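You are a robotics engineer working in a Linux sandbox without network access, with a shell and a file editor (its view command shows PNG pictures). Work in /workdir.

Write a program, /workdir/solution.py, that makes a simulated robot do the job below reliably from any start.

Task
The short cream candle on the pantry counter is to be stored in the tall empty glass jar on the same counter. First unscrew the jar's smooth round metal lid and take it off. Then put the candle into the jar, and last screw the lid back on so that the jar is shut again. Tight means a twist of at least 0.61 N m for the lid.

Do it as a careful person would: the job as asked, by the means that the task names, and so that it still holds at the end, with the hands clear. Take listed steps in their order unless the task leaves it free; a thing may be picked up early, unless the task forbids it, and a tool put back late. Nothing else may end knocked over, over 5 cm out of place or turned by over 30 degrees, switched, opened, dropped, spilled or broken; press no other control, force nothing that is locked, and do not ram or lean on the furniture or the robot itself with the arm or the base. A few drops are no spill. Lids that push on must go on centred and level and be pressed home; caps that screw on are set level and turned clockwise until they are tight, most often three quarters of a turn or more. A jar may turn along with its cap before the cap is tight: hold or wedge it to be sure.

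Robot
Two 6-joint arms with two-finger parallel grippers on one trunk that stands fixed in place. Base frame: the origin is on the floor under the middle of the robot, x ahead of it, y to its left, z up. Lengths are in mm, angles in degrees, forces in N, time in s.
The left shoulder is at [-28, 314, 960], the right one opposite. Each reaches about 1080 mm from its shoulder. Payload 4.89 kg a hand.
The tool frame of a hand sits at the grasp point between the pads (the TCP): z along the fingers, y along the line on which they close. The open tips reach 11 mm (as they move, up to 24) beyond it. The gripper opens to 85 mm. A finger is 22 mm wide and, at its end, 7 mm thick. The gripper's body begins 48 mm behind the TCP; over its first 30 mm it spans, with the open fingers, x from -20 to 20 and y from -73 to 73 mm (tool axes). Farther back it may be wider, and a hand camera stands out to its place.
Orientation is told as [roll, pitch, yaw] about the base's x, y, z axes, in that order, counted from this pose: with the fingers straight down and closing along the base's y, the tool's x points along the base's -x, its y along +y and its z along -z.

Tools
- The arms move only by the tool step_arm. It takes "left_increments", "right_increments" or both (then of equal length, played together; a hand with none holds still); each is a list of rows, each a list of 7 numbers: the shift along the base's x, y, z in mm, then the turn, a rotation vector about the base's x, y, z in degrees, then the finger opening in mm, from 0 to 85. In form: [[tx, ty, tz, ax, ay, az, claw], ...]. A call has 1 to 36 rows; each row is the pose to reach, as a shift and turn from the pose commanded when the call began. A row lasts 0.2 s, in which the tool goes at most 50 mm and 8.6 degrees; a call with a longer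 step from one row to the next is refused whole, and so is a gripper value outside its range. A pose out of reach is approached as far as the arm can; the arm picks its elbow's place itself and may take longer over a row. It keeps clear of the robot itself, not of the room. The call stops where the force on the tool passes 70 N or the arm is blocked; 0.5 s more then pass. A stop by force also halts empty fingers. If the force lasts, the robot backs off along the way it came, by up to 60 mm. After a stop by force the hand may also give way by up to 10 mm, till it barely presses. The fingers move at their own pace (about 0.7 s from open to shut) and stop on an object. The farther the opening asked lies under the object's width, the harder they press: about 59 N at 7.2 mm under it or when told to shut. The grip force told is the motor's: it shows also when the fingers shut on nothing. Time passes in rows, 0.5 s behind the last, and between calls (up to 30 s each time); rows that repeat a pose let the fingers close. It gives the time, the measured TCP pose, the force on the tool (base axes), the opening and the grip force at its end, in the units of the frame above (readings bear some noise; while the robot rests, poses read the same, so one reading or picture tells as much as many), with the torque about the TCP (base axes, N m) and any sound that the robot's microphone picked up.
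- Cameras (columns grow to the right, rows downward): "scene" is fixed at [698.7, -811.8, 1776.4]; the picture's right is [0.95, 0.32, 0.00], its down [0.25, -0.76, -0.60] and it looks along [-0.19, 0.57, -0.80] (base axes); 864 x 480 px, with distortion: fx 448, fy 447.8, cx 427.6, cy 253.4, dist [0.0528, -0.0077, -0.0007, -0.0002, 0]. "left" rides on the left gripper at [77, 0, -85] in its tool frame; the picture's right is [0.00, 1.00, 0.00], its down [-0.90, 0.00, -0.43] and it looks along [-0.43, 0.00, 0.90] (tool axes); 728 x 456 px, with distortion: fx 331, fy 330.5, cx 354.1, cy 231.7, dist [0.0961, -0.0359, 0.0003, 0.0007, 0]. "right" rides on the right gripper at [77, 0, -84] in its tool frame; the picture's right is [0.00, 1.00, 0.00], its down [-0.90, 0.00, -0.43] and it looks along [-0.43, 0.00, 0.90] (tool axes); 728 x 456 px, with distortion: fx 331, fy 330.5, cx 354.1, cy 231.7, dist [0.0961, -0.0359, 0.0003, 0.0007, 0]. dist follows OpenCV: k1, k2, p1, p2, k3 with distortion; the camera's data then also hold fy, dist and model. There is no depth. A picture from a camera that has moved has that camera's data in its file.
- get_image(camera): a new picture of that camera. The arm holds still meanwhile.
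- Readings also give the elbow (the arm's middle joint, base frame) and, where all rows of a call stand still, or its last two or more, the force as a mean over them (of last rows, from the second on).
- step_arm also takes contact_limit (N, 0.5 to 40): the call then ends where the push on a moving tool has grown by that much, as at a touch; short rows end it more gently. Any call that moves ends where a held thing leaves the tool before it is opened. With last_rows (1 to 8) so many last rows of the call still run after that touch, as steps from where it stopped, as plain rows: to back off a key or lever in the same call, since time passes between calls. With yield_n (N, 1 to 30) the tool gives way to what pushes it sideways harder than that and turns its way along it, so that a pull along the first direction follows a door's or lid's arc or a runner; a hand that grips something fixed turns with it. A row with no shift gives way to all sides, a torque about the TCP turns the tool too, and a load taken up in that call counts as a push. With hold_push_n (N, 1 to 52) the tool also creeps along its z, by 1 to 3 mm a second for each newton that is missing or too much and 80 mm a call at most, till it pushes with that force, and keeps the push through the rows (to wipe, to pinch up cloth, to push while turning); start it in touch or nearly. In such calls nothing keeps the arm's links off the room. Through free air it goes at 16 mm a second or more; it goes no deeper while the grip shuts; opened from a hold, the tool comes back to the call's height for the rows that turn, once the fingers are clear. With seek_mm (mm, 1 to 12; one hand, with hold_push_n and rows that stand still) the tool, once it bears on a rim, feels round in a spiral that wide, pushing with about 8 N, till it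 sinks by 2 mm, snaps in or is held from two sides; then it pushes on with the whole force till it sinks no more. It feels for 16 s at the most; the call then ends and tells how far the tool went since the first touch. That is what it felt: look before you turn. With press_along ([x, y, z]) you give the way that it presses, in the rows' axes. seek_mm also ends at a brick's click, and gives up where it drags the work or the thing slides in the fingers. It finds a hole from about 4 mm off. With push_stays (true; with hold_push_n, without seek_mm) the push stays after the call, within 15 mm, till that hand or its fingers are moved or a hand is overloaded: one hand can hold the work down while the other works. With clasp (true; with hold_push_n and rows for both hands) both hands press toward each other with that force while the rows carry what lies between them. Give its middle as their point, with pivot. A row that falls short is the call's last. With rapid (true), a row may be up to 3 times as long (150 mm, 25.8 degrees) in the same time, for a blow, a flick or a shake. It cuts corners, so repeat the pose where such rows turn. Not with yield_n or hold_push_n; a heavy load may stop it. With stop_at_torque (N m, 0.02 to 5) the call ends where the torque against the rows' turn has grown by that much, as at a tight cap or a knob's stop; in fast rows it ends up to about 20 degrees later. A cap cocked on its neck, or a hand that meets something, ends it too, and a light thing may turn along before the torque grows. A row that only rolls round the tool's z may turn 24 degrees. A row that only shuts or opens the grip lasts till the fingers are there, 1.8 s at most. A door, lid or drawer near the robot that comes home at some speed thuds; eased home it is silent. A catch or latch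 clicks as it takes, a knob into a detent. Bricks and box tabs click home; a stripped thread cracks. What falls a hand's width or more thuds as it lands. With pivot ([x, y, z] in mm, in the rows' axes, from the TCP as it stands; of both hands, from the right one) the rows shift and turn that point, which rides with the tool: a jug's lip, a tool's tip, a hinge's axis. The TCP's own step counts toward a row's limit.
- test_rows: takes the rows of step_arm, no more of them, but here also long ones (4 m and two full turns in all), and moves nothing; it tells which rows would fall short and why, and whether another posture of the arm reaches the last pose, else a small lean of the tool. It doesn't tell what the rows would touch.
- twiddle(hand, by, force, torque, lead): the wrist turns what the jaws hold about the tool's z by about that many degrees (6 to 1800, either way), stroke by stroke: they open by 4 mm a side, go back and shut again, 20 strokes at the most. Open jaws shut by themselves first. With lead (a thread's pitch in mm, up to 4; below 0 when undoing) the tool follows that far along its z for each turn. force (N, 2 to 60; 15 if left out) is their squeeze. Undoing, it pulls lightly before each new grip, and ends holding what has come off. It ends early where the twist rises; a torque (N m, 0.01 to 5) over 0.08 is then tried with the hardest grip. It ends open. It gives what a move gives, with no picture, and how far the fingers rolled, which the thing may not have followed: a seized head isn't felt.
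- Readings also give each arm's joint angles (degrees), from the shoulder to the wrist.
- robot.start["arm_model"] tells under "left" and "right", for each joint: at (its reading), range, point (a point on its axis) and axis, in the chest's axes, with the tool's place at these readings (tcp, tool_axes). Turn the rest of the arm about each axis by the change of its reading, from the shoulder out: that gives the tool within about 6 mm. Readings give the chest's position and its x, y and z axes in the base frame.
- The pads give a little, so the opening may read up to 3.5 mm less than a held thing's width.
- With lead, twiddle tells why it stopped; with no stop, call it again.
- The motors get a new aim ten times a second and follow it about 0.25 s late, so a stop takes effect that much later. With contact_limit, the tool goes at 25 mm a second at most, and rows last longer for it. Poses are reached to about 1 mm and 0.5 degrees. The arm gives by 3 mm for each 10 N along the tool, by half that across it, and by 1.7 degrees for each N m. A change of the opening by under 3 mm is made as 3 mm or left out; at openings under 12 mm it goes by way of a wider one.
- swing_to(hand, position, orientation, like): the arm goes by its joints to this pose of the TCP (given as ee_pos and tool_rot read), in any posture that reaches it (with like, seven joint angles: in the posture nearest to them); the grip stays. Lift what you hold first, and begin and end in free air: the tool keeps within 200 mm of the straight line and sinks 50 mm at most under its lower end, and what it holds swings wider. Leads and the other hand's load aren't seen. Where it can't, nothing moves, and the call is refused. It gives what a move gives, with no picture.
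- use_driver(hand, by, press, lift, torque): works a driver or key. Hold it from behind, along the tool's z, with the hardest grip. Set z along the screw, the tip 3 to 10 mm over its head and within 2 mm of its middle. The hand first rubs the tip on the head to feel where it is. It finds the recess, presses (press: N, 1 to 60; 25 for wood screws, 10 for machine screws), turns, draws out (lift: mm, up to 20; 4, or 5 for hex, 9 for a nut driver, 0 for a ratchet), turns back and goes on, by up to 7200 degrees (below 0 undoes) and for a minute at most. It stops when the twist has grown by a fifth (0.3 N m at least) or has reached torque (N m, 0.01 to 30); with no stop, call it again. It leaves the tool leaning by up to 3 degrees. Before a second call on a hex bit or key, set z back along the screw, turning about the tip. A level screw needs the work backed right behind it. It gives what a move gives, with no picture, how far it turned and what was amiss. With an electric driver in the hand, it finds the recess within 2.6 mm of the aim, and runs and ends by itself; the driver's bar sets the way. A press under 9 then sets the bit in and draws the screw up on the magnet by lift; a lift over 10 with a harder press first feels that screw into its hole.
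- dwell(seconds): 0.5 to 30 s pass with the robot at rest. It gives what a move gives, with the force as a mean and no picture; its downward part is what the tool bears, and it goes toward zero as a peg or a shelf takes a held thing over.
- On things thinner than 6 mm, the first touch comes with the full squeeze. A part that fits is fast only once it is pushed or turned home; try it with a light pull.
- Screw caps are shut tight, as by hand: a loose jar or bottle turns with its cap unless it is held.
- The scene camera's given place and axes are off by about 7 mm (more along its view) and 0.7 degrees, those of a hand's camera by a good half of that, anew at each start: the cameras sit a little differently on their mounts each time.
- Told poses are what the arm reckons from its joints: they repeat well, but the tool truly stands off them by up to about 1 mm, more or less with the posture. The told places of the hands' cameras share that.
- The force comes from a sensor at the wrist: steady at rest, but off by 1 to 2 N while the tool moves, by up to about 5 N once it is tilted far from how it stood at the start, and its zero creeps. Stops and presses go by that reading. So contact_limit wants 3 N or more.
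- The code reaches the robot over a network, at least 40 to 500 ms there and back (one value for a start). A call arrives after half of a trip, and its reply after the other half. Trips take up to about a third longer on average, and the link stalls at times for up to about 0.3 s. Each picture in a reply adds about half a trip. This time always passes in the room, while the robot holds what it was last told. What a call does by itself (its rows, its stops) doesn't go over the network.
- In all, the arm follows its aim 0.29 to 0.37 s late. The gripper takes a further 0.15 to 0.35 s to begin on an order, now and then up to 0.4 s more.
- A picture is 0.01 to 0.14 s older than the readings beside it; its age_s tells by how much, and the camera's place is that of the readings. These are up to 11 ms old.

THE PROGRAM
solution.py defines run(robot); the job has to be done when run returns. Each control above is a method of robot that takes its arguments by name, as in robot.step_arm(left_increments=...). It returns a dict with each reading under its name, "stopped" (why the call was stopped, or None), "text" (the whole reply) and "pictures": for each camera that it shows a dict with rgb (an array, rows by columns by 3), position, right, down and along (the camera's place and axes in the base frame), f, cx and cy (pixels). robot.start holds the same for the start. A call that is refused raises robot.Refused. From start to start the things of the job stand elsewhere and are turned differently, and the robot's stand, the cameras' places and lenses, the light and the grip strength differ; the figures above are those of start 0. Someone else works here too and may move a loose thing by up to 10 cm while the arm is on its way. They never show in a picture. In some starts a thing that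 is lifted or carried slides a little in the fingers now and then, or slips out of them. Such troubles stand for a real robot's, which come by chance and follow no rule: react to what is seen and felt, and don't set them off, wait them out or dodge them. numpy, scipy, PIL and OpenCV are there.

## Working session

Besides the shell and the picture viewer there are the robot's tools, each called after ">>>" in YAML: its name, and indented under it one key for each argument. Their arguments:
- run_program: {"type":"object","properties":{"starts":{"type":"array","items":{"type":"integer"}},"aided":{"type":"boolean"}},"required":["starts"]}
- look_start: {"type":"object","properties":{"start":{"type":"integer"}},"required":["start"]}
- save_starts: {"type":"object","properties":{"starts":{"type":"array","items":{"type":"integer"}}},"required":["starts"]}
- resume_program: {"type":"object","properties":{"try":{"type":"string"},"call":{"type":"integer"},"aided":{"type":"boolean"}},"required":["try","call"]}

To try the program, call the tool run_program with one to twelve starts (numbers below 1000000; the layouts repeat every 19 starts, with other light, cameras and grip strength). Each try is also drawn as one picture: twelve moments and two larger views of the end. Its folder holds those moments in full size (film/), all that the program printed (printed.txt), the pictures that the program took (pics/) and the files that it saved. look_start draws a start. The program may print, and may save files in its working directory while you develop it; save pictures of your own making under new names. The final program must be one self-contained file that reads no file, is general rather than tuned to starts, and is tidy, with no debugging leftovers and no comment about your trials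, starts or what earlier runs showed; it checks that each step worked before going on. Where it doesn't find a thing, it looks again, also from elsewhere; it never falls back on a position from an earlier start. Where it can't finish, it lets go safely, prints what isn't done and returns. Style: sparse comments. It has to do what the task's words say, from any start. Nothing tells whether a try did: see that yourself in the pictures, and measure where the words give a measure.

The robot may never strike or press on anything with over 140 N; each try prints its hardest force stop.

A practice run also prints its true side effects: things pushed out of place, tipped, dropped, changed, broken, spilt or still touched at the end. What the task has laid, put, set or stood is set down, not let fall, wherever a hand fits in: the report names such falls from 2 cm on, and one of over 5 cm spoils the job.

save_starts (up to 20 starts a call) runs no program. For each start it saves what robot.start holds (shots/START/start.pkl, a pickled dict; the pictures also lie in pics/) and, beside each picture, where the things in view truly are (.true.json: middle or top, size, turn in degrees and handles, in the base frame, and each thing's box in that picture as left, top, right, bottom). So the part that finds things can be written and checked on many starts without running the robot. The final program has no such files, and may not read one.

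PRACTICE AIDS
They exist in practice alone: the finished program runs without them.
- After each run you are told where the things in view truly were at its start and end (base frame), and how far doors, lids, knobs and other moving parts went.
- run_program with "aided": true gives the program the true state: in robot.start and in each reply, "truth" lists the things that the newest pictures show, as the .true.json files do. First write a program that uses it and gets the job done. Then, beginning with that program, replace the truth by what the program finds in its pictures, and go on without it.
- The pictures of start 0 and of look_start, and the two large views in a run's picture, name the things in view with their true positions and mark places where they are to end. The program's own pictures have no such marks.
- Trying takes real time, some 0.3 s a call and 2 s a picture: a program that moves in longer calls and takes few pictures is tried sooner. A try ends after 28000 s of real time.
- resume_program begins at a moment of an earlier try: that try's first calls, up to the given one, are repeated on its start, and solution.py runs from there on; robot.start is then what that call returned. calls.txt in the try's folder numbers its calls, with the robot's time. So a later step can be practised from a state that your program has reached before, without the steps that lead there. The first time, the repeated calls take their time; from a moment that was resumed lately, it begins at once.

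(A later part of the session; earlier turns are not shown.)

```bash
cd /workdir/dev && ls && cat mk.sh && cat wrap.py && sed -n 1,330p sol.py
```

```text
base.py
bench.py
cand.pkl
data.py
kin.py
lg.sh
lying.py
m.jpg
m0.jpg
m1.jpg
m2.jpg
mk.sh
mont.py
p1.py
sol.py
sol_v1.py
sol_v2.py
t1.py
t10.py
t11.py
t2.py
t3.py
t4.py
t5.py
t6.py
t7.py
t8.py
t9.py
wrap.py
x1.py
x2.py
x3.py
x4.py
#!/bin/sh
# mk.sh dev [save] | final
cd /workdir/dev
if [ "$1" = final ]; then cp sol.py ../solution.py; else (cat sol.py wrap.py; echo "SAVE = ${2:-0}"; [ -n "$3" ] && cat $3) > ../solution.py; fi
python -m py_compile ../solution.py && rm -rf ../__pycache__


# ---- dev wrapper
import sys, pickle, traceback
_LOG = []
def _log(*a):
    _LOG.append(' '.join(map(str, a)))
    open('log.txt', 'a').write(_LOG[-1] + '\n')
def _r(v, n=1):
    return np.round(np.array(v, float), n).tolist()
class _Spy:
    def __init__(s, r):
        s._r = r; s.start = r.start; s.Refused = r.Refused; s.n = 0; s.T = {}; s.pics = []
    def __getattr__(s, name):
        def call(**k):
            s.n += 1
            st = [f.name for f in traceback.extract_stack()[:-1] if f.name not in ('nudge', 'feel_to', 'go_to', 'go_down', 'run', '_run', '<module>', '<listcomp>', '_run_code', '_run_module_as_main', 'travel', 'look', 'set_claw', 'feel_height', 'lid_on_jar', '<genexpr>', 'views_from', 'grasp')][-2:]
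            rep = getattr(s._r, name)(**k)
            t = rep.get('truth')
            if t:
                for x in (t['things'] if isinstance(t, dict) else t): s.T[x['name']] = x
            tr = ' '.join('%s%s/%s/%s' % (n[0] if n != 'empty jar' else 'j', [int(v) for v in s.T[n]['centre']], s.T[n].get('yaw'), s.T[n].get('tilt')) for n in ('empty jar', 'lid', 'candle') if n in s.T)
            if name == 'get_image':
                _log(s.n, 'PIC', len(s.pics), '>'.join(st), tr)
                s.pics.append(dict(pic=rep['pictures'][k['camera']], truth=dict(s.T), tag='>'.join(st), n=s.n, cam=k['camera']))
            else:
                h = 'left' if 'left_increments' in k or k.get('hand') == 'left' else 'right'
                extra = [l for l in rep['text'].split('\n') if l and not l.startswith(('left', 'right', 'chest', 'time', 'stopped'))]
                _log(s.n, h[0].upper(), '>'.join(st), {a: b for a, b in k.items() if 'increments' not in a} or '', 't%.0f' % rep['time_s'], _r(rep[h + '_ee_pos']), _r(rep[h + '_tool_rot']),
                     'F', _r(rep[h + '_ft_force']), 'Mz', rep[h + '_ft_torque'][2], 'w', rep[h + '_gripper_width'], rep[h + '_finger_force'], rep.get('stopped') or '', extra or '')
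            return rep
        return call
def _spy(fn, fmt):
    def f(*a, **k):
        r = fn(*a, **k)
        _log('     =', fn.__name__, fmt(r))
        return r
    return f
spot_lid = _spy(spot_lid, lambda l: l and (_r(l.centre), 'lean %.1f score %.0f' % (l.lean, l.score)))
spot_candle = _spy(spot_candle, lambda c: [(round(s, 2), _r(x, 0)) for s, x in c])
fit_mount = _spy(fit_mount, lambda r: (_r(r[0]), '%.2f' % r[1]))
Job.parking_place = _spy(Job.parking_place, lambda r: (_r(r[0], 0), float(r[1])))
Job.plan_grip = _spy(Job.plan_grip, lambda r: (_r(r[0], 0), float(r[1]), float(r[2])))
Job.see = _spy(Job.see, lambda r: r and (_r(r.xy), r.fallen, r.wick and int(r.wick)))
spot_mouth = _spy(spot_mouth, lambda r: r is not None and _r(r))
_run = run
def run(robot):
    spy = _Spy(robot)
    try:
        _run(spy)
    finally:
        if SAVE: pickle.dump(spy.pics, open('shots.pkl', 'wb'))
"""Stores the candle in the glass jar: lid off, candle in, lid on and tight.

The left hand holds the jar from the side; the right hand looks and does the rest.
"""
from collections import namedtuple
from contextlib import suppress
from itertools import chain

import cv2
import numpy as np
from scipy import ndimage
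from scipy.optimize import least_squares
from scipy.spatial.transform import Rotation

COUNTER = 875.0
JAR_RADIUS, MOUTH_RADIUS, JAR_TOP = 41.0, 27.7, COUNTER + 174
LID_RADIUS, LID_FACE, LID_HEIGHT, LID_TOP = 33.5, 32.7, 14.0, COUNTER + 177
CANDLE_RADIUS, CANDLE_HEIGHT, CANDLE_TOP = 19.0, 52.0, COUNTER + 52
WORK_AREA = (560, 940, -860, 260)

# Under the shelf, beyond x = LANE, the right hand stays at LOW; HIGH carries things over the jar.
LANE, LOW, HIGH = 745.0, 1085.0, 1140.0
HOVER = 28.0
LID_GRIP, LID_RISE = 4.5, 4.0
JAR_GRIP = COUNTER + 100
OPEN, SHUT = 85.0, 0.0
STROKE_END, LEAD = 85.0, 4.0
TIGHT, TIGHT_ENOUGH = 0.9, 0.7
SIDE_LEAN, TURN_LEAN, TURN_YAW = 20.0, 45.0, 45.0

# Outlines of the hands from above as discs: ahead, to the left, radius, height over the TCP.
RIGHT_OUTLINE = np.array([[0, 0, 45, 90], [0, 0, 45, 200], [0, 53, 20, 50], [0, -53, 20, 50], [-72, 0, 27, 80],
                          [35, 0, 30, 75]])
FINGERTIPS = np.array([[0, 48, 3, 0], [0, -48, 3, 0]])
SWINGING_HAND = np.array([[0, 0, 90, 0]])
LYING_HAND = np.array([[-110, 0, 45, 0], [-190, 0, 45, 0]])
LEFT_OUTLINE = np.array([[ahead, side * left, radius, 0] for side in (1, -1) for ahead, left, radius in
                         [(0, 46, 12), (-35, 53, 20), (-65, 53, 20), (-100, 0, 50), (-160, 0, 50), (-220, 0, 50)]])

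# Pairs give the value for the thing as it should stand, then for it fallen over.
Thing = namedtuple("Thing", "name radius tops grips turned_lean turned_rest")
CANDLE = Thing("candle", CANDLE_RADIUS, (CANDLE_TOP, COUNTER + 38), (CANDLE_TOP + 4, COUNTER + 27), 45.0, COUNTER + 24)
LID = Thing("lid", LID_RADIUS, (COUNTER + LID_HEIGHT,) * 2, (COUNTER + 19.5,) * 2, 75.0, COUNTER + 47)

Seen = namedtuple("Seen", "xy fallen wick", defaults=(False, None))
Face = namedtuple("Face", "centre lean lean_axis score")


class Trouble(Exception):
    """The job can't go on."""


class Slipped(Exception):
    """The right hand has lost what it carried."""


def unit(degrees):
    angle = np.radians(degrees)
    return np.stack([np.cos(angle), np.sin(angle)], -1)


def at_height(xy, z):
    xy = np.asarray(xy, float)
    return np.concatenate([xy, np.full(xy.shape[:-1] + (1,), z)], -1)


def grid(box, step):
    axes = np.arange(box[0], box[1], step), np.arange(box[2], box[3], step)
    return np.stack(np.meshgrid(*axes, indexing="ij"), -1).astype(float)


def around(xy, reach):
    return xy[0] - reach, xy[0] + reach, xy[1] - reach, xy[1] + reach


def distance(a, b):
    return np.linalg.norm(np.subtract(a, b), axis=-1)


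class View:
    """A picture in log colours with its camera; mount shifts the told place along the camera's axes."""

    def __init__(self, picture, mount):
        self.colour = np.log(picture["rgb"].astype(np.float32) + 20)
        self.white = np.percentile(self.colour[::4, ::4], 95, axis=(0, 1))
        self.matrix = np.array([[picture["f"], 0, picture["cx"]], [0, picture["fy"], picture["cy"]], [0, 0, 1]])
        self.dist = np.array(picture["dist"], float)
        self.axes = np.array([picture["right"], picture["down"], picture["along"]], float)
        self.position = picture["position"] + mount @ self.axes

    def project(self, points):
        """Pixels of the points; those far outside the picture get -1."""
        q = (points - self.position) @ self.axes.T
        ahead = q[..., 2] > 0.55 * np.linalg.norm(q, axis=-1)
        x, y = (q[..., i] / np.maximum(q[..., 2], 1) for i in (0, 1))
        k1, k2, p1, p2, k3 = self.dist
        r = x * x + y * y
        gain = 1 + r * (k1 + r * (k2 + r * k3))
        bent = np.stack([x * gain + 2 * p1 * x * y + p2 * (r + 2 * x * x),
                         y * gain + 2 * p2 * x * y + p1 * (r + 2 * y * y)], -1)
        pixels = bent * np.diag(self.matrix)[:2] + self.matrix[:2, 2]
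        return np.where(ahead[..., None], pixels, -1).astype(np.float32)

    def on_plane(self, pixels, point, normal):
        flat = cv2.undistortPoints(pixels.reshape(-1, 1, 2).astype(float), self.matrix, self.dist)
        rays = at_height(flat[:, 0], 1) @ self.axes
        return self.position + rays * ((point - self.position) @ normal / (rays @ normal))[:, None]

    def sample(self, points, image=None):
        """The picture at a grid of points, and which of them it shows."""
        pixels = self.project(points)
        shown = ((pixels > 1) & (pixels < np.array(self.colour.shape[1::-1]) - 2)).all(-1)
        return cv2.remap(self.colour if image is None else image, pixels, None, cv2.INTER_LINEAR), shown

    def bare_counter(self):
        """Mask of the pale, colourless pixels clear of the open fingers."""
        relative = cv2.medianBlur(self.colour, 5) - self.white
        mask = (relative.mean(-1) > -1.0) & (np.ptp(relative, axis=-1) < 0.16)
        mask = cv2.morphologyEx(mask.astype(np.uint8), cv2.MORPH_CLOSE, np.ones((5, 5)))
        rows, columns = np.indices(mask.shape)
        mask[(rows > self.matrix[1, 2] + 50) & (abs(columns - self.matrix[0, 2]) > 100)] = 0
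        return cv2.morphologyEx(mask, cv2.MORPH_OPEN, np.ones((7, 7)))


def band(inner, outer):
    n = int(outer) + 1
    radius = np.hypot(*np.mgrid[-n:n + 1, -n:n + 1])
    kernel = ((radius >= inner) & (radius <= outer)).astype(np.float32)
    return kernel / kernel.sum()


def edge_field(plan, shown, faint):
    """Edges of either sign as complex numbers up to 1 long, whose angle is twice their direction."""
    du, dv = np.gradient(cv2.GaussianBlur(plan, (0, 0), 0.9), axis=(0, 1))
    return ((du + 1j * dv) ** 2).sum(-1) * shown / ((du * du + dv * dv).sum(-1) + faint ** 2)


def ring_score(plan, shown, radius, faint):
    """How fully edges run along a circle about each cell."""
    edges, n = edge_field(plan, shown, faint), int(radius) + 3
    u, v = np.mgrid[-n:n + 1, -n:n + 1]
    ring = np.exp(-(np.hypot(u, v) - radius) ** 2)
    ring /= ring.sum()
    twice = 2 * np.arctan2(v, u)
    return cv2.filter2D(edges.real, -1, ring * np.cos(twice)) + cv2.filter2D(edges.imag, -1, ring * np.sin(twice))


def peaks(score, cells, least, count):
    tops = np.argwhere((score == ndimage.maximum_filter(score, 9)) & (score > least))
    return sorted(((float(score[i, j]), cells[i, j]) for i, j in tops), key=lambda peak: -peak[0])[:count]


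def spot_candle(view, top, box):
    """Scores and places of the likeliest pale, smooth discs with a dark wick at this height."""
    cells = grid(box, 1)
    plan, shown = view.sample(at_height(cells, top))
    ring = ring_score(plan, shown, CANDLE_RADIUS, 0.01)
    relative = (plan - view.white).astype(np.float32)
    grey, wax = relative.mean(-1), band(8, 15)
    level = cv2.filter2D(grey, -1, wax)
    spread = np.sqrt(np.maximum(cv2.filter2D(grey * grey, -1, wax) - level ** 2, 0))
    wick = level - cv2.erode(cv2.GaussianBlur(grey, (0, 0), 0.7), np.uint8(band(0, 4) > 0))
    pale = (level > -0.7) & (cv2.filter2D(np.ptp(relative, axis=-1), -1, wax) < 0.25)
    whole = cv2.filter2D(shown * 1.0, -1, wax) > 0.99
    return peaks(ring * np.clip((wick - 2 * spread) / (4 * spread + 0.08), 0, 1) * pale * whole, cells, 0.15, 3)


def lying_outline(view, xy, heading):
    """Points round a lying candle, as seen on the plane of its axis, and their normals, as complex numbers."""
    centre = at_height(xy, COUNTER + CANDLE_RADIUS)
    rim = CANDLE_RADIUS * unit(np.arange(0, 360, 15)) @ [[*unit(heading + 90), 0], [0, 0, 1]]
    half = at_height(unit(heading), 0) * CANDLE_HEIGHT / 2
    rays = np.vstack([rim + half, rim - half]) + centre - view.position
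    flat = (view.position + rays * (centre[2] - view.position[2]) / rays[:, 2:])[:, :2] - xy
    hull = cv2.convexHull(flat.astype(np.float32))[:, 0] @ [1, 1j]
    hull = np.append(hull, hull[0])
    way = np.append(0, np.cumsum(abs(np.diff(hull))))
    points = np.interp(np.linspace(0, way[-1], 81), way, hull)
    return (points[1:] + points[:-1]) / 2, 1j * np.exp(1j * np.angle(np.diff(points)))


def wick_darkness(view, xy, heading):
    strip = grid((28, 33, -8, 8.5), 0.5) @ [unit(heading), unit(heading + 90)]
    across = view.sample(at_height(xy + strip, COUNTER + CANDLE_RADIUS))[0].mean((0, 2))
    return (np.minimum(across[:-12], across[12:]) - across[6:-6]).max()


def fit_lying_candle(view, guess):
    """Score, place and wick's heading of the lying candle that fits best near the guess."""
    edges = edge_field(*view.sample(at_height(grid(around(guess, 90), 1), COUNTER + CANDLE_RADIUS)), 0.015)
    shifts, fits = np.mgrid[-24:25, -24:25].reshape(2, -1, 1), []
    for heading in range(0, 180, 4):
        points, normals = lying_outline(view, guess, heading)
        rows, columns = np.clip(np.rint([points.real, points.imag]).astype(int)[:, None] + shifts + 90, 0, 179)
        fit = (edges[rows, columns] * normals.conj() ** 2).real.mean(-1)
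        fits.append((fit.max(), guess + shifts[:, fit.argmax(), 0], heading))
    score, xy, heading = max(fits, key=lambda fit: fit[0])
    darkness, wick = max((wick_darkness(view, xy, end), end) for end in (heading, heading + 180))
    if darkness > 0.25:
        return score + 0.2, xy, wick
    # A wick that doesn't show is hidden behind the far end.
    return score, xy, heading + 180 * (unit(heading) @ (xy - view.position[:2]) < 0)


def spot_lying_candle(view, box):
    """Fits at the patches that are creamier than what lies round them, best first."""
    cells = grid(box, 2)
    plan, shown = view.sample(at_height(cells, COUNTER + CANDLE_RADIUS))
    relative = (plan - view.white).astype(np.float32)
    pale = (relative.mean(-1) > -0.9) & (np.ptp(relative, axis=-1) < 0.3) & shown
    cream = np.clip(relative @ np.float32([-0.5, 1.5, -1]), -0.1, 0.2) * pale
    patch = cv2.filter2D(cream, -1, band(0, 8)) - cv2.filter2D(cream, -1, band(18, 24))
    patch *= cv2.filter2D(pale * 1.0, -1, band(0, 8)) > 0.95
    return sorted((fit_lying_candle(view, xy) for _, xy in peaks(patch, cells, 0.02, 4)), key=lambda fit: -fit[0])


def spot_upturned_lid(view, box):
    """Scores and places of strong rings of the lid's size, with little colour in them, just over the counter."""
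    cells = grid(box, 1.5)
    plan, shown = view.sample(at_height(cells, COUNTER + LID_HEIGHT))
    tint = cv2.filter2D(np.ptp(plan - view.white, axis=-1).astype(np.float32), -1, band(0, 18))
    return peaks(ring_score(plan, shown, LID_FACE / 1.5, 0.25) * (tint < 0.55), cells, 0.42, 3)


def spot_mouth(view, guess):
    cells = grid(around(guess, 50), 0.5)
    ring = ring_score(*view.sample(at_height(cells, JAR_TOP)), MOUTH_RADIUS / 0.5, 0.03)
    return next((xy for _, xy in peaks(ring * (distance(cells, guess) < 18), cells, 0.5, 1)), None)


def face_axes(pose):
    return Rotation.from_rotvec([*pose[3:], 0], degrees=True).as_matrix().T


def lid_rim(view, pose, reach):
    """Pixels of the first clear edge met on the way out from the middle of the lid's face."""
    radii = np.arange(LID_FACE - reach, LID_FACE + reach, 0.2)
    spokes = unit(np.arange(0, 360, 4)) @ face_axes(pose)[:2]
    points = pose[:3] + spokes[:, None] * radii[:, None]
    colours, shown = view.sample(points)
    slope = np.linalg.norm(ndimage.gaussian_filter1d(colours, 1.5, axis=1, order=1), axis=-1)
    peak = (slope == ndimage.maximum_filter1d(slope, 5, axis=1)) & shown
    peak &= slope > np.maximum(0.4 * slope.max(1, keepdims=True), 0.012)
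    found = peak.any(1)
    return view.project(points[found, peak.argmax(1)[found]])


def fit_lid(view, guess):
    """The lid whose face lies near the guess, or None if no smooth disc of its size is there."""
    def misfit(pose):
        return distance(view.on_plane(rim, pose[:3], face_axes(pose)[2]), pose[:3]) - LID_FACE

    pose = np.array([*guess, 0, 0], float)
    for reach in (6.0, 4.0, 3.0):
        rim = lid_rim(view, pose, reach)
        if len(rim) < 40:
            return None
        pose = least_squares(misfit, pose, loss="cauchy", f_scale=0.3, max_nfev=25).x
    support = np.sum(abs(misfit(pose)) < 0.6)
    face = view.sample(pose[:3] + grid((-19, 20, -19, 20), 1) @ face_axes(pose)[:2])[0].mean(-1)
    rough = (cv2.GaussianBlur(face, (0, 0), 1) - cv2.GaussianBlur(face, (0, 0), 3))[4:-4, 4:-4].std()
    if support < 50 or rough > 0.024:
        return None
    return Face(pose[:3], np.hypot(*pose[3:]), pose[3:], support - 1000 * rough)


def spot_lid(view, tops, box, step=1.5):
    """The best supported lid with its face near one of these heights, or None."""
    cells, lids = grid(box, step), []
    for top in tops:
        ring = ring_score(*view.sample(at_height(cells, top)), LID_FACE / step, 0.03)
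        lids += [fit_lid(view, [*xy, top]) for _, xy in peaks(ring, cells, 0.4, 3)]
    lids = [lid for lid in lids if lid and min(abs(lid.centre[2] - top) for top in tops) < 9]
    return max(lids, key=lambda lid: lid.score, default=None)


def sits_on_neck(lid):
    return lid is not None and lid.lean < 3.5 and lid.centre[2] < LID_TOP + LID_RISE + 3


def fit_mount(sightings):
    """The camera shift with which all (view, lid) sightings show the same shut jar, and their misfit."""
    terms = np.vstack([np.c_[view.axes.T, -np.eye(3)[:, :2]] for view, _ in sightings])
    wanted = np.concatenate([[0, 0, LID_TOP] - lid.centre for _, lid in sightings])
    solution = np.linalg.lstsq(terms, wanted, rcond=None)[0]
    return solution[:3], abs(terms @ solution - wanted).max()


def placed(outline, xy, yaw, lean=0):
    """Centres of an outline's discs for a hand at xy."""
    ahead = outline[:, [0, 3]] @ unit(lean)
    return np.asarray(xy)[..., None, :] + ahead[:, None] * unit(yaw) + outline[:, 1:2] * unit(yaw + 90)


def wrapped(angle):
    return (angle + 180) % 360 - 180


class FreeSpace:
    """Where the pictures show bare counter, and where the sight lines to it pass at hand height."""
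    STEP = 5

    def __init__(self):
        self.cells = grid(WORK_AREA, self.STEP)
        self.bare = np.zeros(self.cells.shape[:2], bool)
        self.open = self.bare.copy()
        self.front = WORK_AREA[1]

    def add(self, view):
        mask = view.bare_counter()
        for z, layer in ((COUNTER, self.bare), (COUNTER + 85, self.open)):
            value, shown = view.sample(at_height(self.cells, z), mask)
            layer |= (value > 0) & shown

    def note_support(self, xy, radius):
        """A thing that stands on the counter shows that the front edge lies before it."""
        self.front = min(self.front, xy[0] - radius)
        self.bare |= distance(self.cells, xy) < radius + self.STEP

    def _gaps(self, free, points):
        gaps = (ndimage.distance_transform_edt(free) - 0.5) * self.STEP
        index = (points - self.cells[0, 0]) / self.STEP
        return ndimage.map_coordinates(gaps, np.moveaxis(index, -1, 0), order=1, mode="nearest")

    def gap_on_counter(self, points):
        return self._gaps(self.bare & (self.cells[..., 0] > self.front), points)

    def gap_for_hand(self, outline, xy, yaw, discs=(), lean=0, low=False):
        """Least room between the hand and the (centre, radius) discs or the tall (or also low) things seen."""
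        points = placed(outline, xy, yaw, lean)
```

```bash
cd /workdir/dev && sed -n 330,660p sol.py
```

```text
        points = placed(outline, xy, yaw, lean)
        gaps = self._gaps(self.bare | (self.open & (not low)) | (self.cells[..., 0] < self.front), points) - 10
        for centre, radius in discs:
            gaps = np.minimum(gaps, distance(points, centre[..., None, :]) - radius)
        return (gaps - outline[:, 2]).min(-1)


class Hand:
    def __init__(self, robot, name, readings):
        self.robot, self.name, self.readings = robot, name, readings
        self.claw, self.lean = OPEN, 0.0
        self.carrying = False

    def read(self, key):
        return np.array(self.readings[f"{self.name}_{key}"], float)

    @property
    def position(self):
        return self.read("ee_pos")

    @property
    def turn(self):
        return Rotation.from_euler("xyz", self.read("tool_rot"), degrees=True)

    @property
    def yaw(self):
        return self.read("tool_rot")[2]

    def holds(self, width):
        return self.read("finger_force") > 5 and -4.5 < self.read("gripper_width") - width < 4

    def nudge(self, shift=(0, 0, 0), turn=(0, 0, 0), pace=40.0, spin=8.0, hold=0, **limits):
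        """Shifts and turns the tool in even rows; tells why it stopped short, if it did."""
        change = np.r_[shift, turn].astype(float)
        count = int(np.ceil(max(np.linalg.norm(shift) / pace, np.linalg.norm(turn) / spin, 1)))
        shares = np.minimum(np.arange(1, count + hold + 1) / count, 1)
        for first in range(0, len(shares), 36):
            done = shares[first - 1] if first else 0
            rows = [[*(change * (share - done)).tolist(), self.claw] for share in shares[first:first + 36]]
            self.readings.update(self.robot.step_arm(**{f"{self.name}_increments": rows}, **limits))
            if self.carrying and self.read("finger_force") < 5:
                self.carrying = False
                raise Slipped()
            if self.readings["stopped"]:
                return self.readings["stopped"]
        return None

    def feel_to(self, position, angles=None, **options):
        turn = (0, 0, 0)
        if angles is not None:
            turn = (Rotation.from_euler("xyz", angles, degrees=True) * self.turn.inv()).as_rotvec(degrees=True)
        return self.nudge(np.subtract(position, self.position), turn, **options)

    def go_to(self, position, angles=None, **options):
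        stopped = self.feel_to(position, angles, hold=1, **options)
        if stopped or distance(self.position, position) > 6:
            raise Trouble(f"the {self.name} hand didn't get to {np.round(position)}: {stopped or 'out of reach'}")

    def go_down(self, xy=None, z=None, yaw=None, lean=None, **options):
        """Goes there with the fingers down, leaning away from the camera by lean; what isn't given stays."""
        xy = self.position[:2] if xy is None else xy
        z = self.position[2] if z is None else z
        yaw = self.yaw if yaw is None else yaw
        if abs(yaw - self.yaw) > 175:
            self.go_to(self.position, [0, 0, (yaw + self.yaw) / 2])
        self.lean = self.lean if lean is None else lean
        self.go_to([*xy, z], [0, self.lean, yaw], **options)

    def feel_height(self, z, force=4, pace=2.0):
        return self.feel_to([*self.position[:2], z], pace=pace, contact_limit=force)

    def settle(self, xy):
        """Works off the small error that a move leaves."""
        for _ in range(3):
            if distance(xy, self.position[:2]) > 0.35:
                self.nudge([*(xy - self.position[:2]), 0], hold=1)

    def grasp(self, width, claw=SHUT):
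        self.set_claw(claw)
        self.carrying = self.holds(width)
        return self.carrying

    def set_claw(self, claw):
        self.carrying &= claw <= self.claw
        self.claw = claw
        self.nudge(hold=3)


class Job:
    def __init__(self, robot):
        self.robot = robot
        self.readings = dict(robot.start)
        self.left, self.right = (Hand(robot, name, self.readings) for name in ("left", "right"))
        self.mount = np.zeros(3)
        self.space = FreeSpace()
        self.views = []
        self.jar = self.jar_home = self.left_yaw = None
        self.loose = {}

    # Looking and getting about

    def look(self):
        view = View(self.robot.get_image(camera="right")["pictures"]["right"], self.mount)
        if self.right.claw == OPEN:
            self.space.add(view)
        return view

    def lane_point(self, xy):
        """The place in front of the shelf from which xy is reached, passing the jar on xy's side."""
        if xy[0] <= LANE or self.jar is None or distance(xy, self.jar) < 30:
            return np.array(xy, float)
        side = xy[1] - self.jar[1]
        return np.array([LANE, self.jar[1] + np.copysign(max(abs(side), 100), side if abs(side) > 60 else -1)])

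    def travel(self, xy, z, yaw):
        """Takes the right hand over the things on the counter to a place at height z (LOW or more)."""
        hand = self.right
        if hand.position[2] < LOW - 10:
            hand.go_down(z=LOW, pace=30)
        if hand.lean:
            hand.go_down(lean=0)
        if distance(hand.position[:2], xy) > 30:
            out, back = self.lane_point(hand.position[:2]), self.lane_point(xy)
            if distance(out, hand.position[:2]) > 1:
                hand.go_down(out, LOW, pace=30)
            if hand.position[2] < HIGH - 10:
                hand.go_down(z=HIGH, pace=30)
            hand.go_down(back, max(z, HIGH), yaw, pace=30)
            if distance(back, xy) > 1:
                hand.go_down(z=z)
        hand.go_down(xy, z, yaw, pace=30)

    def views_from(self, poses):
        """Yields the views from these (xy, z, yaw), or from as near to them as the hand gets."""
        for pose in poses:
            with suppress(Trouble):
                self.travel(*pose)
            yield self.look()

    def survey(self, second_round=False):
        if second_round:
            return self.views_from(((690, y), 1190, 30) for y in (-650, -390, -130, 100))
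        return self.views_from(((640, y), 1230, 0) for y in (-520, -260, 0))

    def held_jar(self, xy=None):
        """The jar, where it is or at xy, and the hand that holds it, as discs."""
        xy = self.jar if xy is None else xy
        centres = np.moveaxis(placed(LEFT_OUTLINE, xy, self.left_yaw), -2, 0)
        return [(xy, JAR_RADIUS), *zip(centres, LEFT_OUTLINE[:, 2])]

    # The jar

    def find_jar(self):
        for second_round in (False, True):
            self.views = list(self.survey(second_round))
            lids = [spot_lid(view, (LID_TOP - 6, LID_TOP + 6), WORK_AREA) for view in self.views]
            for lid in sorted(filter(None, lids), key=lambda lid: -lid.score):
                if self.measure_jar(lid.centre[:2]):
                    return
        raise Trouble("the jar wasn't found")

    def measure_jar(self, xy):
        """Looks at the lid from three poses, which also shows how the camera sits on its mount."""
        for _ in range(3):
            sightings = []
            for yaw in (0, STROKE_END, 0):
                self.jar = xy
                self.travel(xy, LID_TOP + HOVER, yaw)
                view = self.look()
                lid = spot_lid(view, (LID_TOP - 6, LID_TOP, LID_TOP + 6), around(xy, 150))
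                if lid is None:
                    break
                xy = lid.centre[:2]
                sightings.append((view, lid))
            if not sightings:
                return False
            if len(sightings) == 3:
                shift, misfit = fit_mount(sightings)
                if misfit < 1.2:
                    self.mount = self.mount + shift
                    self.views += [view for view, _ in sightings]
                    self.space.note_support(xy, JAR_RADIUS)
                    return True
        return False

    def lid_on_jar(self):
        return spot_lid(self.look(), (LID_TOP + 1,), around(self.jar, 150))

    def jar_stays(self, tolerance):
        lid = self.lid_on_jar()
        return lid is not None and distance(lid.centre[:2], self.jar) < tolerance

    def hold_jar(self):
        for _ in range(4):
            lid = self.lid_on_jar()
            if lid is None:
                self.find_jar()
                continue
            self.jar = lid.centre[:2]
            self.right.go_down(self.jar)
            if self.try_holding_jar():
                return
            self.release_jar()
        raise Trouble("the left hand couldn't take hold of the jar")

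    def try_holding_jar(self):
        yaws = np.arange(-50, 1, 5)
        gaps = np.array([self.space.gap_for_hand(LEFT_OUTLINE, self.jar, yaw) for yaw in yaws])
        self.left_yaw = yaws[np.argmax(np.minimum(gaps, 8) - 0.1 * abs(yaws + 35))]
        ahead = unit(self.left_yaw)
        self.left.go_to([*(self.jar - 220 * ahead), JAR_GRIP], sideways(self.left_yaw))
        for back in (130, 66):
            self.left.go_to([*(self.jar - back * ahead), JAR_GRIP], sideways(self.left_yaw), pace=20)
            if not self.jar_stays(2.5):
                return False
        if self.left.feel_to([*self.jar, JAR_GRIP], pace=4, hold=1, contact_limit=6) or not self.jar_stays(8):
            return False
        self.left.set_claw(SHUT)
        lid = self.lid_on_jar()
        if not self.left.holds(2 * JAR_RADIUS - 1) or lid is None or distance(lid.centre[:2], self.jar) > 8:
            return False
        self.jar = self.jar_home = lid.centre[:2]
        self.space.note_support(self.jar, JAR_RADIUS)
        return True

    def jar_places(self):
        """Where the jar is, then the places to which it can be shifted without coming close to anything."""
        shifts = np.vstack([[0, 0], grid((-40, 41, -160, 161), 20).reshape(-1, 2)])
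        paths = self.jar + shifts[:, None] * np.linspace(0, 1, 9)[:, None]
        discs = [(xy, thing.radius + 8) for thing, xy in self.loose.items()]
        rooms = [self.space.gap_on_counter(paths) - JAR_RADIUS, LANE - paths[..., 0], 100 - paths[..., 1],
                 self.space.gap_for_hand(LEFT_OUTLINE, paths, self.left_yaw, discs),
                 *(distance(paths, xy) - radius - JAR_RADIUS for xy, radius in discs)]
        return paths[np.all([room >= np.minimum(room[:, :1], 5) - 3 for room in rooms], axis=(0, 2)), -1]

    def shift_jar(self, xy):
        if distance(xy, self.jar) > 10:
            start = self.left.position
            self.left.nudge([0, 0, 3], hold=1)
            self.left.feel_to([*(start[:2] + xy - self.jar), start[2] + 3], pace=5, hold=1, contact_limit=8)
            self.left.nudge([0, 0, start[2] - self.left.position[2]], pace=1, hold=1)
            self.jar = self.jar + self.left.position[:2] - start[:2]

    def release_jar(self):
        self.left.set_claw(OPEN)
        ahead = unit(self.left_yaw)
        way = 220 + (self.left.position[:2] - self.jar) @ ahead
        self.left.nudge([*(-min(way, 70) * ahead), 0], pace=6)
        self.left.nudge([*(-max(way - 70, 0) * ahead), 0])

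    # The lid

    def grip_lid_on_jar(self, top, yaw):
        hand = self.right
        hand.go_down(self.jar, yaw=yaw)
        if hand.feel_to([*self.jar, top + LID_GRIP], pace=5, hold=1, contact_limit=8):
            raise Trouble("the fingers met something beside the lid")
        rest = hand.read("ft_torque")[2]
        hand.set_claw(SHUT)
        if not hand.holds(2 * LID_RADIUS):
            raise Trouble("the fingers didn't close on the lid")
        return rest

    def unscrew(self):
        """Turns the lid stroke by stroke till a light pull lifts it; ends holding it."""
        hand, turned, press = self.right, 0, {}
        for _ in range(8):
            rest = self.grip_lid_on_jar(LID_TOP + min(turned * LEAD / 360, 4), -STROKE_END)
            hand.nudge([0, 0, 50 * LEAD / 360], [0, 0, 50], spin=3, hold=2, **press)
            if abs(hand.read("ft_torque")[2] - rest) > 0.5:
                # Still stiff: the jar turns along, so the next try presses it on the counter.
                press = {"hold_push_n": 35}
            else:
                press = {}
                left_over = STROKE_END - hand.yaw
                hand.feel_to(hand.position + [0, 0, left_over * LEAD / 360], [0, 0, STROKE_END])
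                turned += 2 * STROKE_END
            if turned > 200:
                seat = hand.position[2]
                if not hand.feel_height(seat + 14, force=6, pace=1) and hand.holds(2 * LID_RADIUS):
                    hand.carrying = True
                    return
                hand.nudge([0, 0, seat - hand.position[2]])
            hand.set_claw(OPEN)
            lid = self.lid_on_jar()
            if lid is not None:
                self.jar = lid.centre[:2]
        raise Trouble("the lid didn't come off")

    def open_jar(self):
        sightings = [(score, xy) for view in self.views for score, xy in spot_candle(view, CANDLE_TOP, WORK_AREA)
                     if score > 0.25 and distance(xy, self.jar) > 50]
        if sightings:
            self.loose[CANDLE] = max(sightings, key=lambda sighting: sighting[0])[1]
            self.space.note_support(self.loose[CANDLE], CANDLE_RADIUS)
        self.unscrew()
        with suppress(Slipped):
            self.park(LID)
        self.right.set_claw(OPEN)

    # Setting things on the counter

    def parking_place(self, avoid, yaws, turning):
        """Place and yaw at which the right hand has most room to set something down, or to turn it over."""
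        space = self.space
        spots = grid((space.front, space.front + 200, self.jar[1] - 520, self.jar[1] - 100), 10).reshape(-1, 2)
        rooms = [space.gap_on_counter(spots) - 55, *(distance(spots, xy) - 90 for xy in avoid)]
        if turning:
            rooms += [space.gap_for_hand(SWINGING_HAND, spots, 0, self.held_jar()),
                      space.gap_for_hand(LYING_HAND, spots, TURN_YAW, [(xy, LID_RADIUS) for xy in avoid], low=True)]
        gaps = np.array([space.gap_for_hand(RIGHT_OUTLINE, spots, yaw, self.held_jar()) for yaw in yaws])
        merit = (np.minimum(np.minimum(gaps, np.min(rooms, 0)), 30) - 0.03 * distance(spots, self.jar)
                 - 0.03 * np.abs(yaws)[:, None] - 3 * (spots[:, 0] > LANE))
        yaw, spot = np.unravel_index(merit.argmax(), merit.shape)
        return spots[spot], yaws[yaw]

    def park(self, thing, yaws=(0, 45, STROKE_END, -45), fallen=False):
        """Sets what the right hand holds on a free place, with the lean that the hand has now, and lets go."""
        hand, lean, rest = self.right, self.right.lean, thing.grips[fallen]
        avoid = [xy for other, xy in self.loose.items() if other is not thing]
        for _ in range(4):
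            xy, yaw = self.parking_place(avoid, yaws, turning=fallen or lean)
            self.loose[thing] = xy
            self.travel(xy, LOW, yaw)
            candle = self.see(CANDLE, self.look(), around(xy, 90)) if thing is LID else None
            if candle is None:
                hand.go_down(z=rest + 70, lean=lean, pace=20)
                if not hand.feel_height(rest + 12, pace=4):
                    hand.feel_height(rest - 15, pace=1.5)
                if hand.position[2] < rest + 25:
                    hand.set_claw(OPEN)
```

```bash
cd /workdir/dev && sed -n 660,950p sol.py; cat lg.sh; cat t8.py; cat mont.py
```

```text
                    hand.set_claw(OPEN)
                    hand.go_down(z=hand.position[2] + 40, pace=15)
                    return
            avoid.append(xy if candle is None else candle.xy)
        raise Trouble(f"there was no free place for the {thing.name}")

    def turn_over(self, thing):
        """Grips the parked thing leaning one way and sets it down leaning the other: its near end comes up."""
        hand = self.right
        hand.go_down(z=COUNTER + 110, pace=15)
        hand.go_down(self.loose[thing] - 8 * unit(TURN_YAW), yaw=TURN_YAW, lean=-TURN_LEAN)
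        hand.feel_height(thing.grips[True] + 2, force=5, pace=4)
        if hand.grasp(2 * thing.radius):
            hand.go_down(z=COUNTER + 100, pace=15)
            hand.go_down(yaw=TURN_YAW - 180, lean=thing.turned_lean)
            hand.feel_height(thing.turned_rest, pace=3)
        hand.set_claw(OPEN)
        hand.nudge(hand.turn.apply([0, 0, 60]), pace=10)
        hand.go_down(z=COUNTER + 150, pace=20)
        hand.go_down(yaw=0, lean=0)

    # Taking things from the counter

    def see(self, thing, view, box):
        """The likeliest place of the thing on the counter, or None."""
        if thing is CANDLE:
            found = [(score, Seen(xy)) for score, xy in spot_candle(view, CANDLE_TOP, box) if score > 0.33]
            if not found or found[0][0] < 0.45:
                lying = spot_lying_candle(view, box)
                found += [(0.45, Seen(xy, True, wick)) for score, xy, wick in lying if score > 0.68]
        else:
            face = spot_lid(view, LID.tops[:1], box)
            found = [(1, Seen(face.centre[:2]))] if face and face.score > 62 else []
            found += [(score, Seen(xy, True)) for score, xy in spot_upturned_lid(view, box)]
        found = [(score, seen) for score, seen in found if distance(seen.xy, self.jar) > 55]
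        return max(found, key=lambda pair: pair[0])[1] if found else None

    def sightings(self, thing):
        """Yields where the thing shows: near its last place, then from along the counter and round the jar."""
        if thing in self.loose:
            guess = self.loose[thing]
            lookout = np.array([min(guess[0], LANE), guess[1]])
            for view in self.views_from((lookout, LOW, yaw) for yaw in (0, STROKE_END, -STROKE_END)):
                yield self.see(thing, view, around(guess, 170))
        round_jar = self.views_from((self.jar, HIGH, yaw) for yaw in (STROKE_END, -STROKE_END))
        for view in chain(self.survey(), round_jar, self.survey(True)):
            yield self.see(thing, view, WORK_AREA)

    def plan_grip(self, seen, places, failed):
        """The jar's place and the right hand's yaw and lean that leave most room at the thing."""
        if seen.wick is None:
            yaws = np.arange(-STROKE_END, STROKE_END + 1, 5)
            grips = [(yaw, lean) for yaw in yaws for lean in (0, -SIDE_LEAN, SIDE_LEAN) if lean * unit(yaw)[0] < 7]
        else:
            grips = [(yaw, 0) for yaw in wrapped(seen.wick + np.array([0, 180])) if abs(yaw) <= 125]
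        shifts, plans = distance(places, self.jar), []
        for yaw, lean in grips:
            gaps = self.space.gap_for_hand(RIGHT_OUTLINE, seen.xy, yaw, self.held_jar(places), lean)
            tips = self.space.gap_for_hand(FINGERTIPS, seen.xy, yaw, low=True)
            tried = sum(distance(xy, seen.xy) < 20 and abs(yaw - old[0]) < 35 and lean == old[1] for xy, *old in failed)
            merit = (np.minimum(gaps, 10) + 0.3 * np.clip(gaps - 10, 0, 15) + 0.5 * min(tips, 5) - 0.03 * abs(yaw)
                     - 15 * (lean != 0) - 30 * tried - 9 * (shifts > 0) - 0.03 * shifts)
            plans.append((merit.max(), places[merit.argmax()], yaw, lean))
        return max(plans, key=lambda plan: plan[0])[1:]

    def reach_for(self, thing, seen, failed):
        """Comes down on the thing, looking again on the way, and grips it; tells how it lay, or None."""
        hand = self.right
        place, yaw, lean = self.plan_grip(seen, self.jar_places(), failed)
        self.shift_jar(place)
        self.travel(self.lane_point(seen.xy), LOW, yaw)
        if lean:
            hand.go_down(lean=lean)
        aside = 0.2 * lean * unit(yaw)
        for z in (LOW, *[thing.tops[seen.fallen] + HOVER] * 3):
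            touched = hand.feel_to([*(seen.xy + aside), z], pace=5, hold=1, contact_limit=8)
            found = self.see(thing, self.look(), around(seen.xy, 160))
            if found is not None:
                self.loose[thing] = found.xy
            if found is None or distance(found.xy, seen.xy) > 15:
                return None
            if found.wick is not None and abs(wrapped(2 * (found.wick - yaw))) > 30:
                return None
            if (found.wick is None) != (seen.wick is None):
                return None
            seen = found
            if touched:
                break
            if z < LOW and distance(seen.xy + aside, hand.position[:2]) < 4:
                hand.go_down(seen.xy + aside)
                if not hand.feel_height(thing.grips[seen.fallen] + 0.15 * abs(lean), force=5, pace=3):
                    if hand.grasp(2 * thing.radius):
                        return seen
                    hand.set_claw(OPEN)
                break
        failed.append((seen.xy, yaw, lean))
        return None

    def take(self, thing):
        """Takes the thing straight from above; what has fallen or is hemmed in is first set up on a free place."""
        hand, failed, misled = self.right, [], []
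        for _ in range(12):
            seen = next((seen for seen in self.sightings(thing)
                         if seen and sum(distance(seen.xy, xy) < 25 for xy in misled) < 2), None)
            if seen is None:
                raise Trouble(f"the {thing.name} wasn't found")
            self.loose[thing] = seen.xy
            failures = len(failed)
            gripped = self.reach_for(thing, seen, failed)
            if gripped is None:
                misled += [seen.xy] * (len(failed) == failures)
            elif gripped.fallen or hand.lean:
                # The wick, or else the leaning wrist, is to point to the robot.
                ahead = hand.lean > 0 if gripped.wick is None else abs(wrapped(gripped.wick - hand.yaw)) < 90
                with suppress(Slipped):
                    self.park(thing, (TURN_YAW - 180 * ahead,), gripped.fallen)
                    if gripped.fallen:
                        self.turn_over(thing)
                hand.set_claw(OPEN)
            else:
                return
        raise Trouble(f"the {thing.name} couldn't be picked up")

    # The candle

    def candle_in_jar(self):
        """Looks into the jar, which also checks where its mouth is."""
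        self.travel(self.jar + [0, -60], HIGH - 30, -STROKE_END)
        view = self.look()
        mouth = spot_mouth(view, self.jar)
        if mouth is not None and distance(mouth, self.jar) > 2.5:
            self.jar = mouth
        return any(score > 0.25 for score, _ in spot_candle(view, CANDLE_TOP + 4, around(self.jar, 42)))

    def store_candle(self):
        hand, deepest = self.right, JAR_TOP + 24.5
        for _ in range(6):
            self.take(CANDLE)
            landed = False
            with suppress(Slipped):
                self.travel(self.jar, HIGH, hand.yaw)
                hand.feel_height(deepest, pace=3)
                if hand.position[2] < deepest + 6:
                    hand.set_claw(2 * CANDLE_RADIUS + 14)
                    landed = "thud" in self.readings["text"]
                    hand.go_down(z=HIGH - 30, pace=15)
                else:
                    hand.go_down(z=HIGH, pace=15)
                    self.park(CANDLE)
            hand.set_claw(OPEN)
            if self.candle_in_jar() or landed:
                del self.loose[CANDLE]
                return
        raise Trouble("the candle didn't get into the jar")

    # Shutting the jar

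    def held_lid(self):
        face = self.right.position[2] - LID_GRIP
        return spot_lid(self.look(), (face - 4, face + 3), around(self.right.position, 60))

    def seat_lid(self):
        """Sets the held lid level on the neck; where it won't sit, parks it for a new grip."""
        hand = self.right
        self.travel(self.jar, LID_TOP + 40, STROKE_END)
        for _ in range(3):
            lid = self.held_lid()
            if lid is None or lid.lean > 3.5 or distance(lid.centre, hand.position - [0, 0, LID_GRIP]) > 5:
                break
            in_hand = lid.centre - hand.position
            seated = [*self.jar, LID_TOP + LID_RISE] - in_hand
            hand.go_down(seated[:2], seated[2] + 13, STROKE_END, pace=8)
            hand.settle(seated[:2])
            hand.feel_height(seated[2] - 5, force=3, pace=1)
            if hand.position[2] > seated[2] + 3.5:
                hand.nudge(hold=1, hold_push_n=6, seek_mm=4)
            if sits_on_neck(self.held_lid()):
                hand.set_claw(OPEN)
                return
            hand.feel_height(LID_TOP + 40, force=10)
        self.park(LID)

    def lift_off_askew_lid(self, lid):
        """Grips a lid that lies askew on the neck across its level diameter, and parks it."""
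        hand = self.right
        yaw = np.degrees(np.arctan2(lid.lean_axis[1], lid.lean_axis[0])) % 180 - 90
        hand.go_down(lid.centre[:2], lid.centre[2] + 40, np.clip(yaw, -STROKE_END, STROKE_END))
        if hand.feel_height(lid.centre[2] + LID_GRIP, force=3) or not hand.grasp(2 * LID_RADIUS, 2 * LID_RADIUS - 3):
            raise Trouble("the lid lies askew on the jar")
        self.park(LID)

    def screw_down(self, top):
        """Turns the seated lid till it is tight; tells the turn made and the twist reached."""
        hand, turned = self.right, 0
        for _ in range(6):
            rest = self.grip_lid_on_jar(max(top - turned * LEAD / 360, LID_TOP), STROKE_END)
            start = hand.yaw
            stopped = hand.nudge(turn=[0, 0, -STROKE_END - start], spin=5, hold_push_n=5, stop_at_torque=0.2)
            twists = [hand.read("ft_torque")[2] - rest]
            stalled = False
            while stopped and twists[-1] < TIGHT and hand.yaw > -STROKE_END - 5 and not stalled:
                hand.nudge(turn=[0, 0, -3], hold=2)
                twists.append(hand.read("ft_torque")[2] - rest)
                stalled = len(twists) > 5 and twists[-1] > TIGHT_ENOUGH and twists[-1] < twists[-5] + 0.05
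            turned += start - hand.yaw
            hand.set_claw(OPEN)
            if twists[-1] >= TIGHT or stalled:
                break
        return turned, twists[-1]

    def check_neck(self):
        """The lid, if it lies on the jar's neck."""
        for yaw in (STROKE_END, 0):
            self.travel(self.jar, LID_TOP + HOVER + 8, yaw)
            lid = spot_lid(self.look(), (LID_TOP + 2, LID_TOP + 10), around(self.jar, 60))
            if lid is not None:
                return lid
        return None

    def shut_jar(self):
        hand, lid = self.right, None
        for _ in range(7):
            try:
                if lid is None:
                    self.take(LID)
                    self.seat_lid()
                else:
                    self.lift_off_askew_lid(lid)
            except Slipped:
                hand.set_claw(OPEN)
            lid = self.check_neck()
            if sits_on_neck(lid):
                break
        else:
            raise Trouble("the lid couldn't be set on the jar")
        self.jar = lid.centre[:2]
        turned, twist = self.screw_down(lid.centre[2])
        print(f"The lid was turned by {turned:.0f} degrees to a twist of {twist:.2f} N m.")
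        hand.go_down(z=LID_TOP + HOVER, pace=10)
        hand.go_down(yaw=0)
        lid = self.lid_on_jar()
        if twist < TIGHT_ENOUGH or not sits_on_neck(lid) or lid.centre[2] > LID_TOP + 2.5:
            raise Trouble("the lid isn't tight")

    # Beginning and end

    def take_stations(self):
        self.left.go_down((430, 330), 1240, 0)
        self.right.go_down((640, -520), 1230, 0)
        self.readings.update(self.robot.swing_to(hand="left", position=[450, 200, 1120], orientation=sideways(-35),
                                                 like=[20, 10, 0, 120, 40, -70, 0]))

    def let_go(self):
        hand = self.right
        if hand.carrying:
            with suppress(Trouble, Slipped):
                self.park(CANDLE if hand.holds(2 * CANDLE_RADIUS) else LID)
        hand.set_claw(OPEN)
        self.travel((540, -420), 1200, 0)
        if self.jar_home is not None:
            self.shift_jar(self.jar_home)
        if self.left_yaw is not None:
            self.release_jar()


def sideways(yaw):
    """Roll, pitch and yaw of a hand that points level toward yaw with its camera on top."""
    return [180.0, 90.0, float(yaw)]


def run(robot):
    job = Job(robot)
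    steps = [("getting ready", job.take_stations), ("finding the jar", job.find_jar), ("holding the jar", job.hold_jar),
             ("taking the lid off", job.open_jar), ("putting the candle in", job.store_candle),
             ("screwing the lid on", job.shut_jar)]
    try:
        while steps:
            steps[0][1]()
            steps.pop(0)
        print("The candle is in the jar and the lid is tight.")
    except (Trouble, robot.Refused) as trouble:
        print(f"Stopped, as {trouble}. Not done: {', '.join(name for name, _ in steps)}.")
    try:
        job.let_go()
    except (Trouble, Slipped, robot.Refused) as trouble:
        print(f"The hands couldn't be taken clear: {trouble}")
#!/bin/sh
# lg.sh run [from] [to]
sed 's/\.0\b//g; s/, /,/g; s/stopped in row/STOP/; s/the force on the tool changed by as much as was asked.*/touch/; s/contact_limit/cl/' /workdir/runs/$1/log.txt | awk -v a=${2:-0} -v b=${3:-9999} '$1+0>0{n=$1+0} n>=a&&n<=b' | cut -c1-${4:-220}
import pickle,glob,re,numpy as np,cv2,sys
from sol import *
def load(pats):
    for p in pats:
        for d in sorted(glob.glob('/workdir/runs/'+p)):
            m=re.findall(r'fit_mount \((\[.*?\])',open(d+'/log.txt').read())
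            mount=np.array(eval(m[0])) if m else np.zeros(3)
            for i,s in enumerate(pickle.load(open(d+'/shots.pkl','rb'))):
                if i>=12: yield d[-11:],i,s,View(s['pic'],mount)
if __name__=='__main__':
  for r,i,s,v in load(['021_start48','021_start51','021_start53','021_start58','021_start60','019_start54','018_start48']):
    t=s['truth']['lid']
    if t['centre'][2]>890: continue
    c=np.array(t['centre'][:2]); px=v.project(np.array([*c,889.]))
    if not(20<px[0]<700 and 20<px[1]<400): continue
    cells=grid(WORK_AREA,1.5)
    ring=ring_score(*v.sample(at_height(cells,889)),33/1.5,0.03)
    P=peaks(ring,cells,0.2,6)
    good=[(round(a,2),round(distance(x,c),1)) for a,x in P if distance(x,c)<10][:1]
    bad=[(round(a,2),x.round().tolist()) for a,x in P if distance(x,c)>=10][:1]
    l=spot_lid(v,(889,),around(c,60))
    print(r[4:],i,t['tilt'],'d%.0f'%distance(v.position,[*c,889]),good,bad,l and '%.1f z%.1f lean%.1f s%.0f'%(distance(l.centre[:2],c),l.centre[2],l.lean,l.score))
import cv2,numpy as np,sys
def mont(files,out,cols=2,scale=1.0,labels=None):
    ims=[]
    for i,f in enumerate(files):
        im=cv2.imread(f) if isinstance(f,str) else f[...,::-1].copy()
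        if scale!=1: im=cv2.resize(im,None,fx=scale,fy=scale,interpolation=cv2.INTER_AREA if scale<1 else cv2.INTER_CUBIC)
        if labels: cv2.putText(im,str(labels[i]),(5,20),0,0.7,(0,255,255),2)
        ims.append(im)
    h=max(i.shape[0] for i in ims);w=max(i.shape[1] for i in ims)
    rows=(len(ims)+cols-1)//cols
    M=np.zeros((rows*h,cols*w,3),np.uint8)
    for k,im in enumerate(ims):
        M[k//cols*h:k//cols*h+im.shape[0],k%cols*w:k%cols*w+im.shape[1]]=im
    cv2.imwrite(out,M)
```

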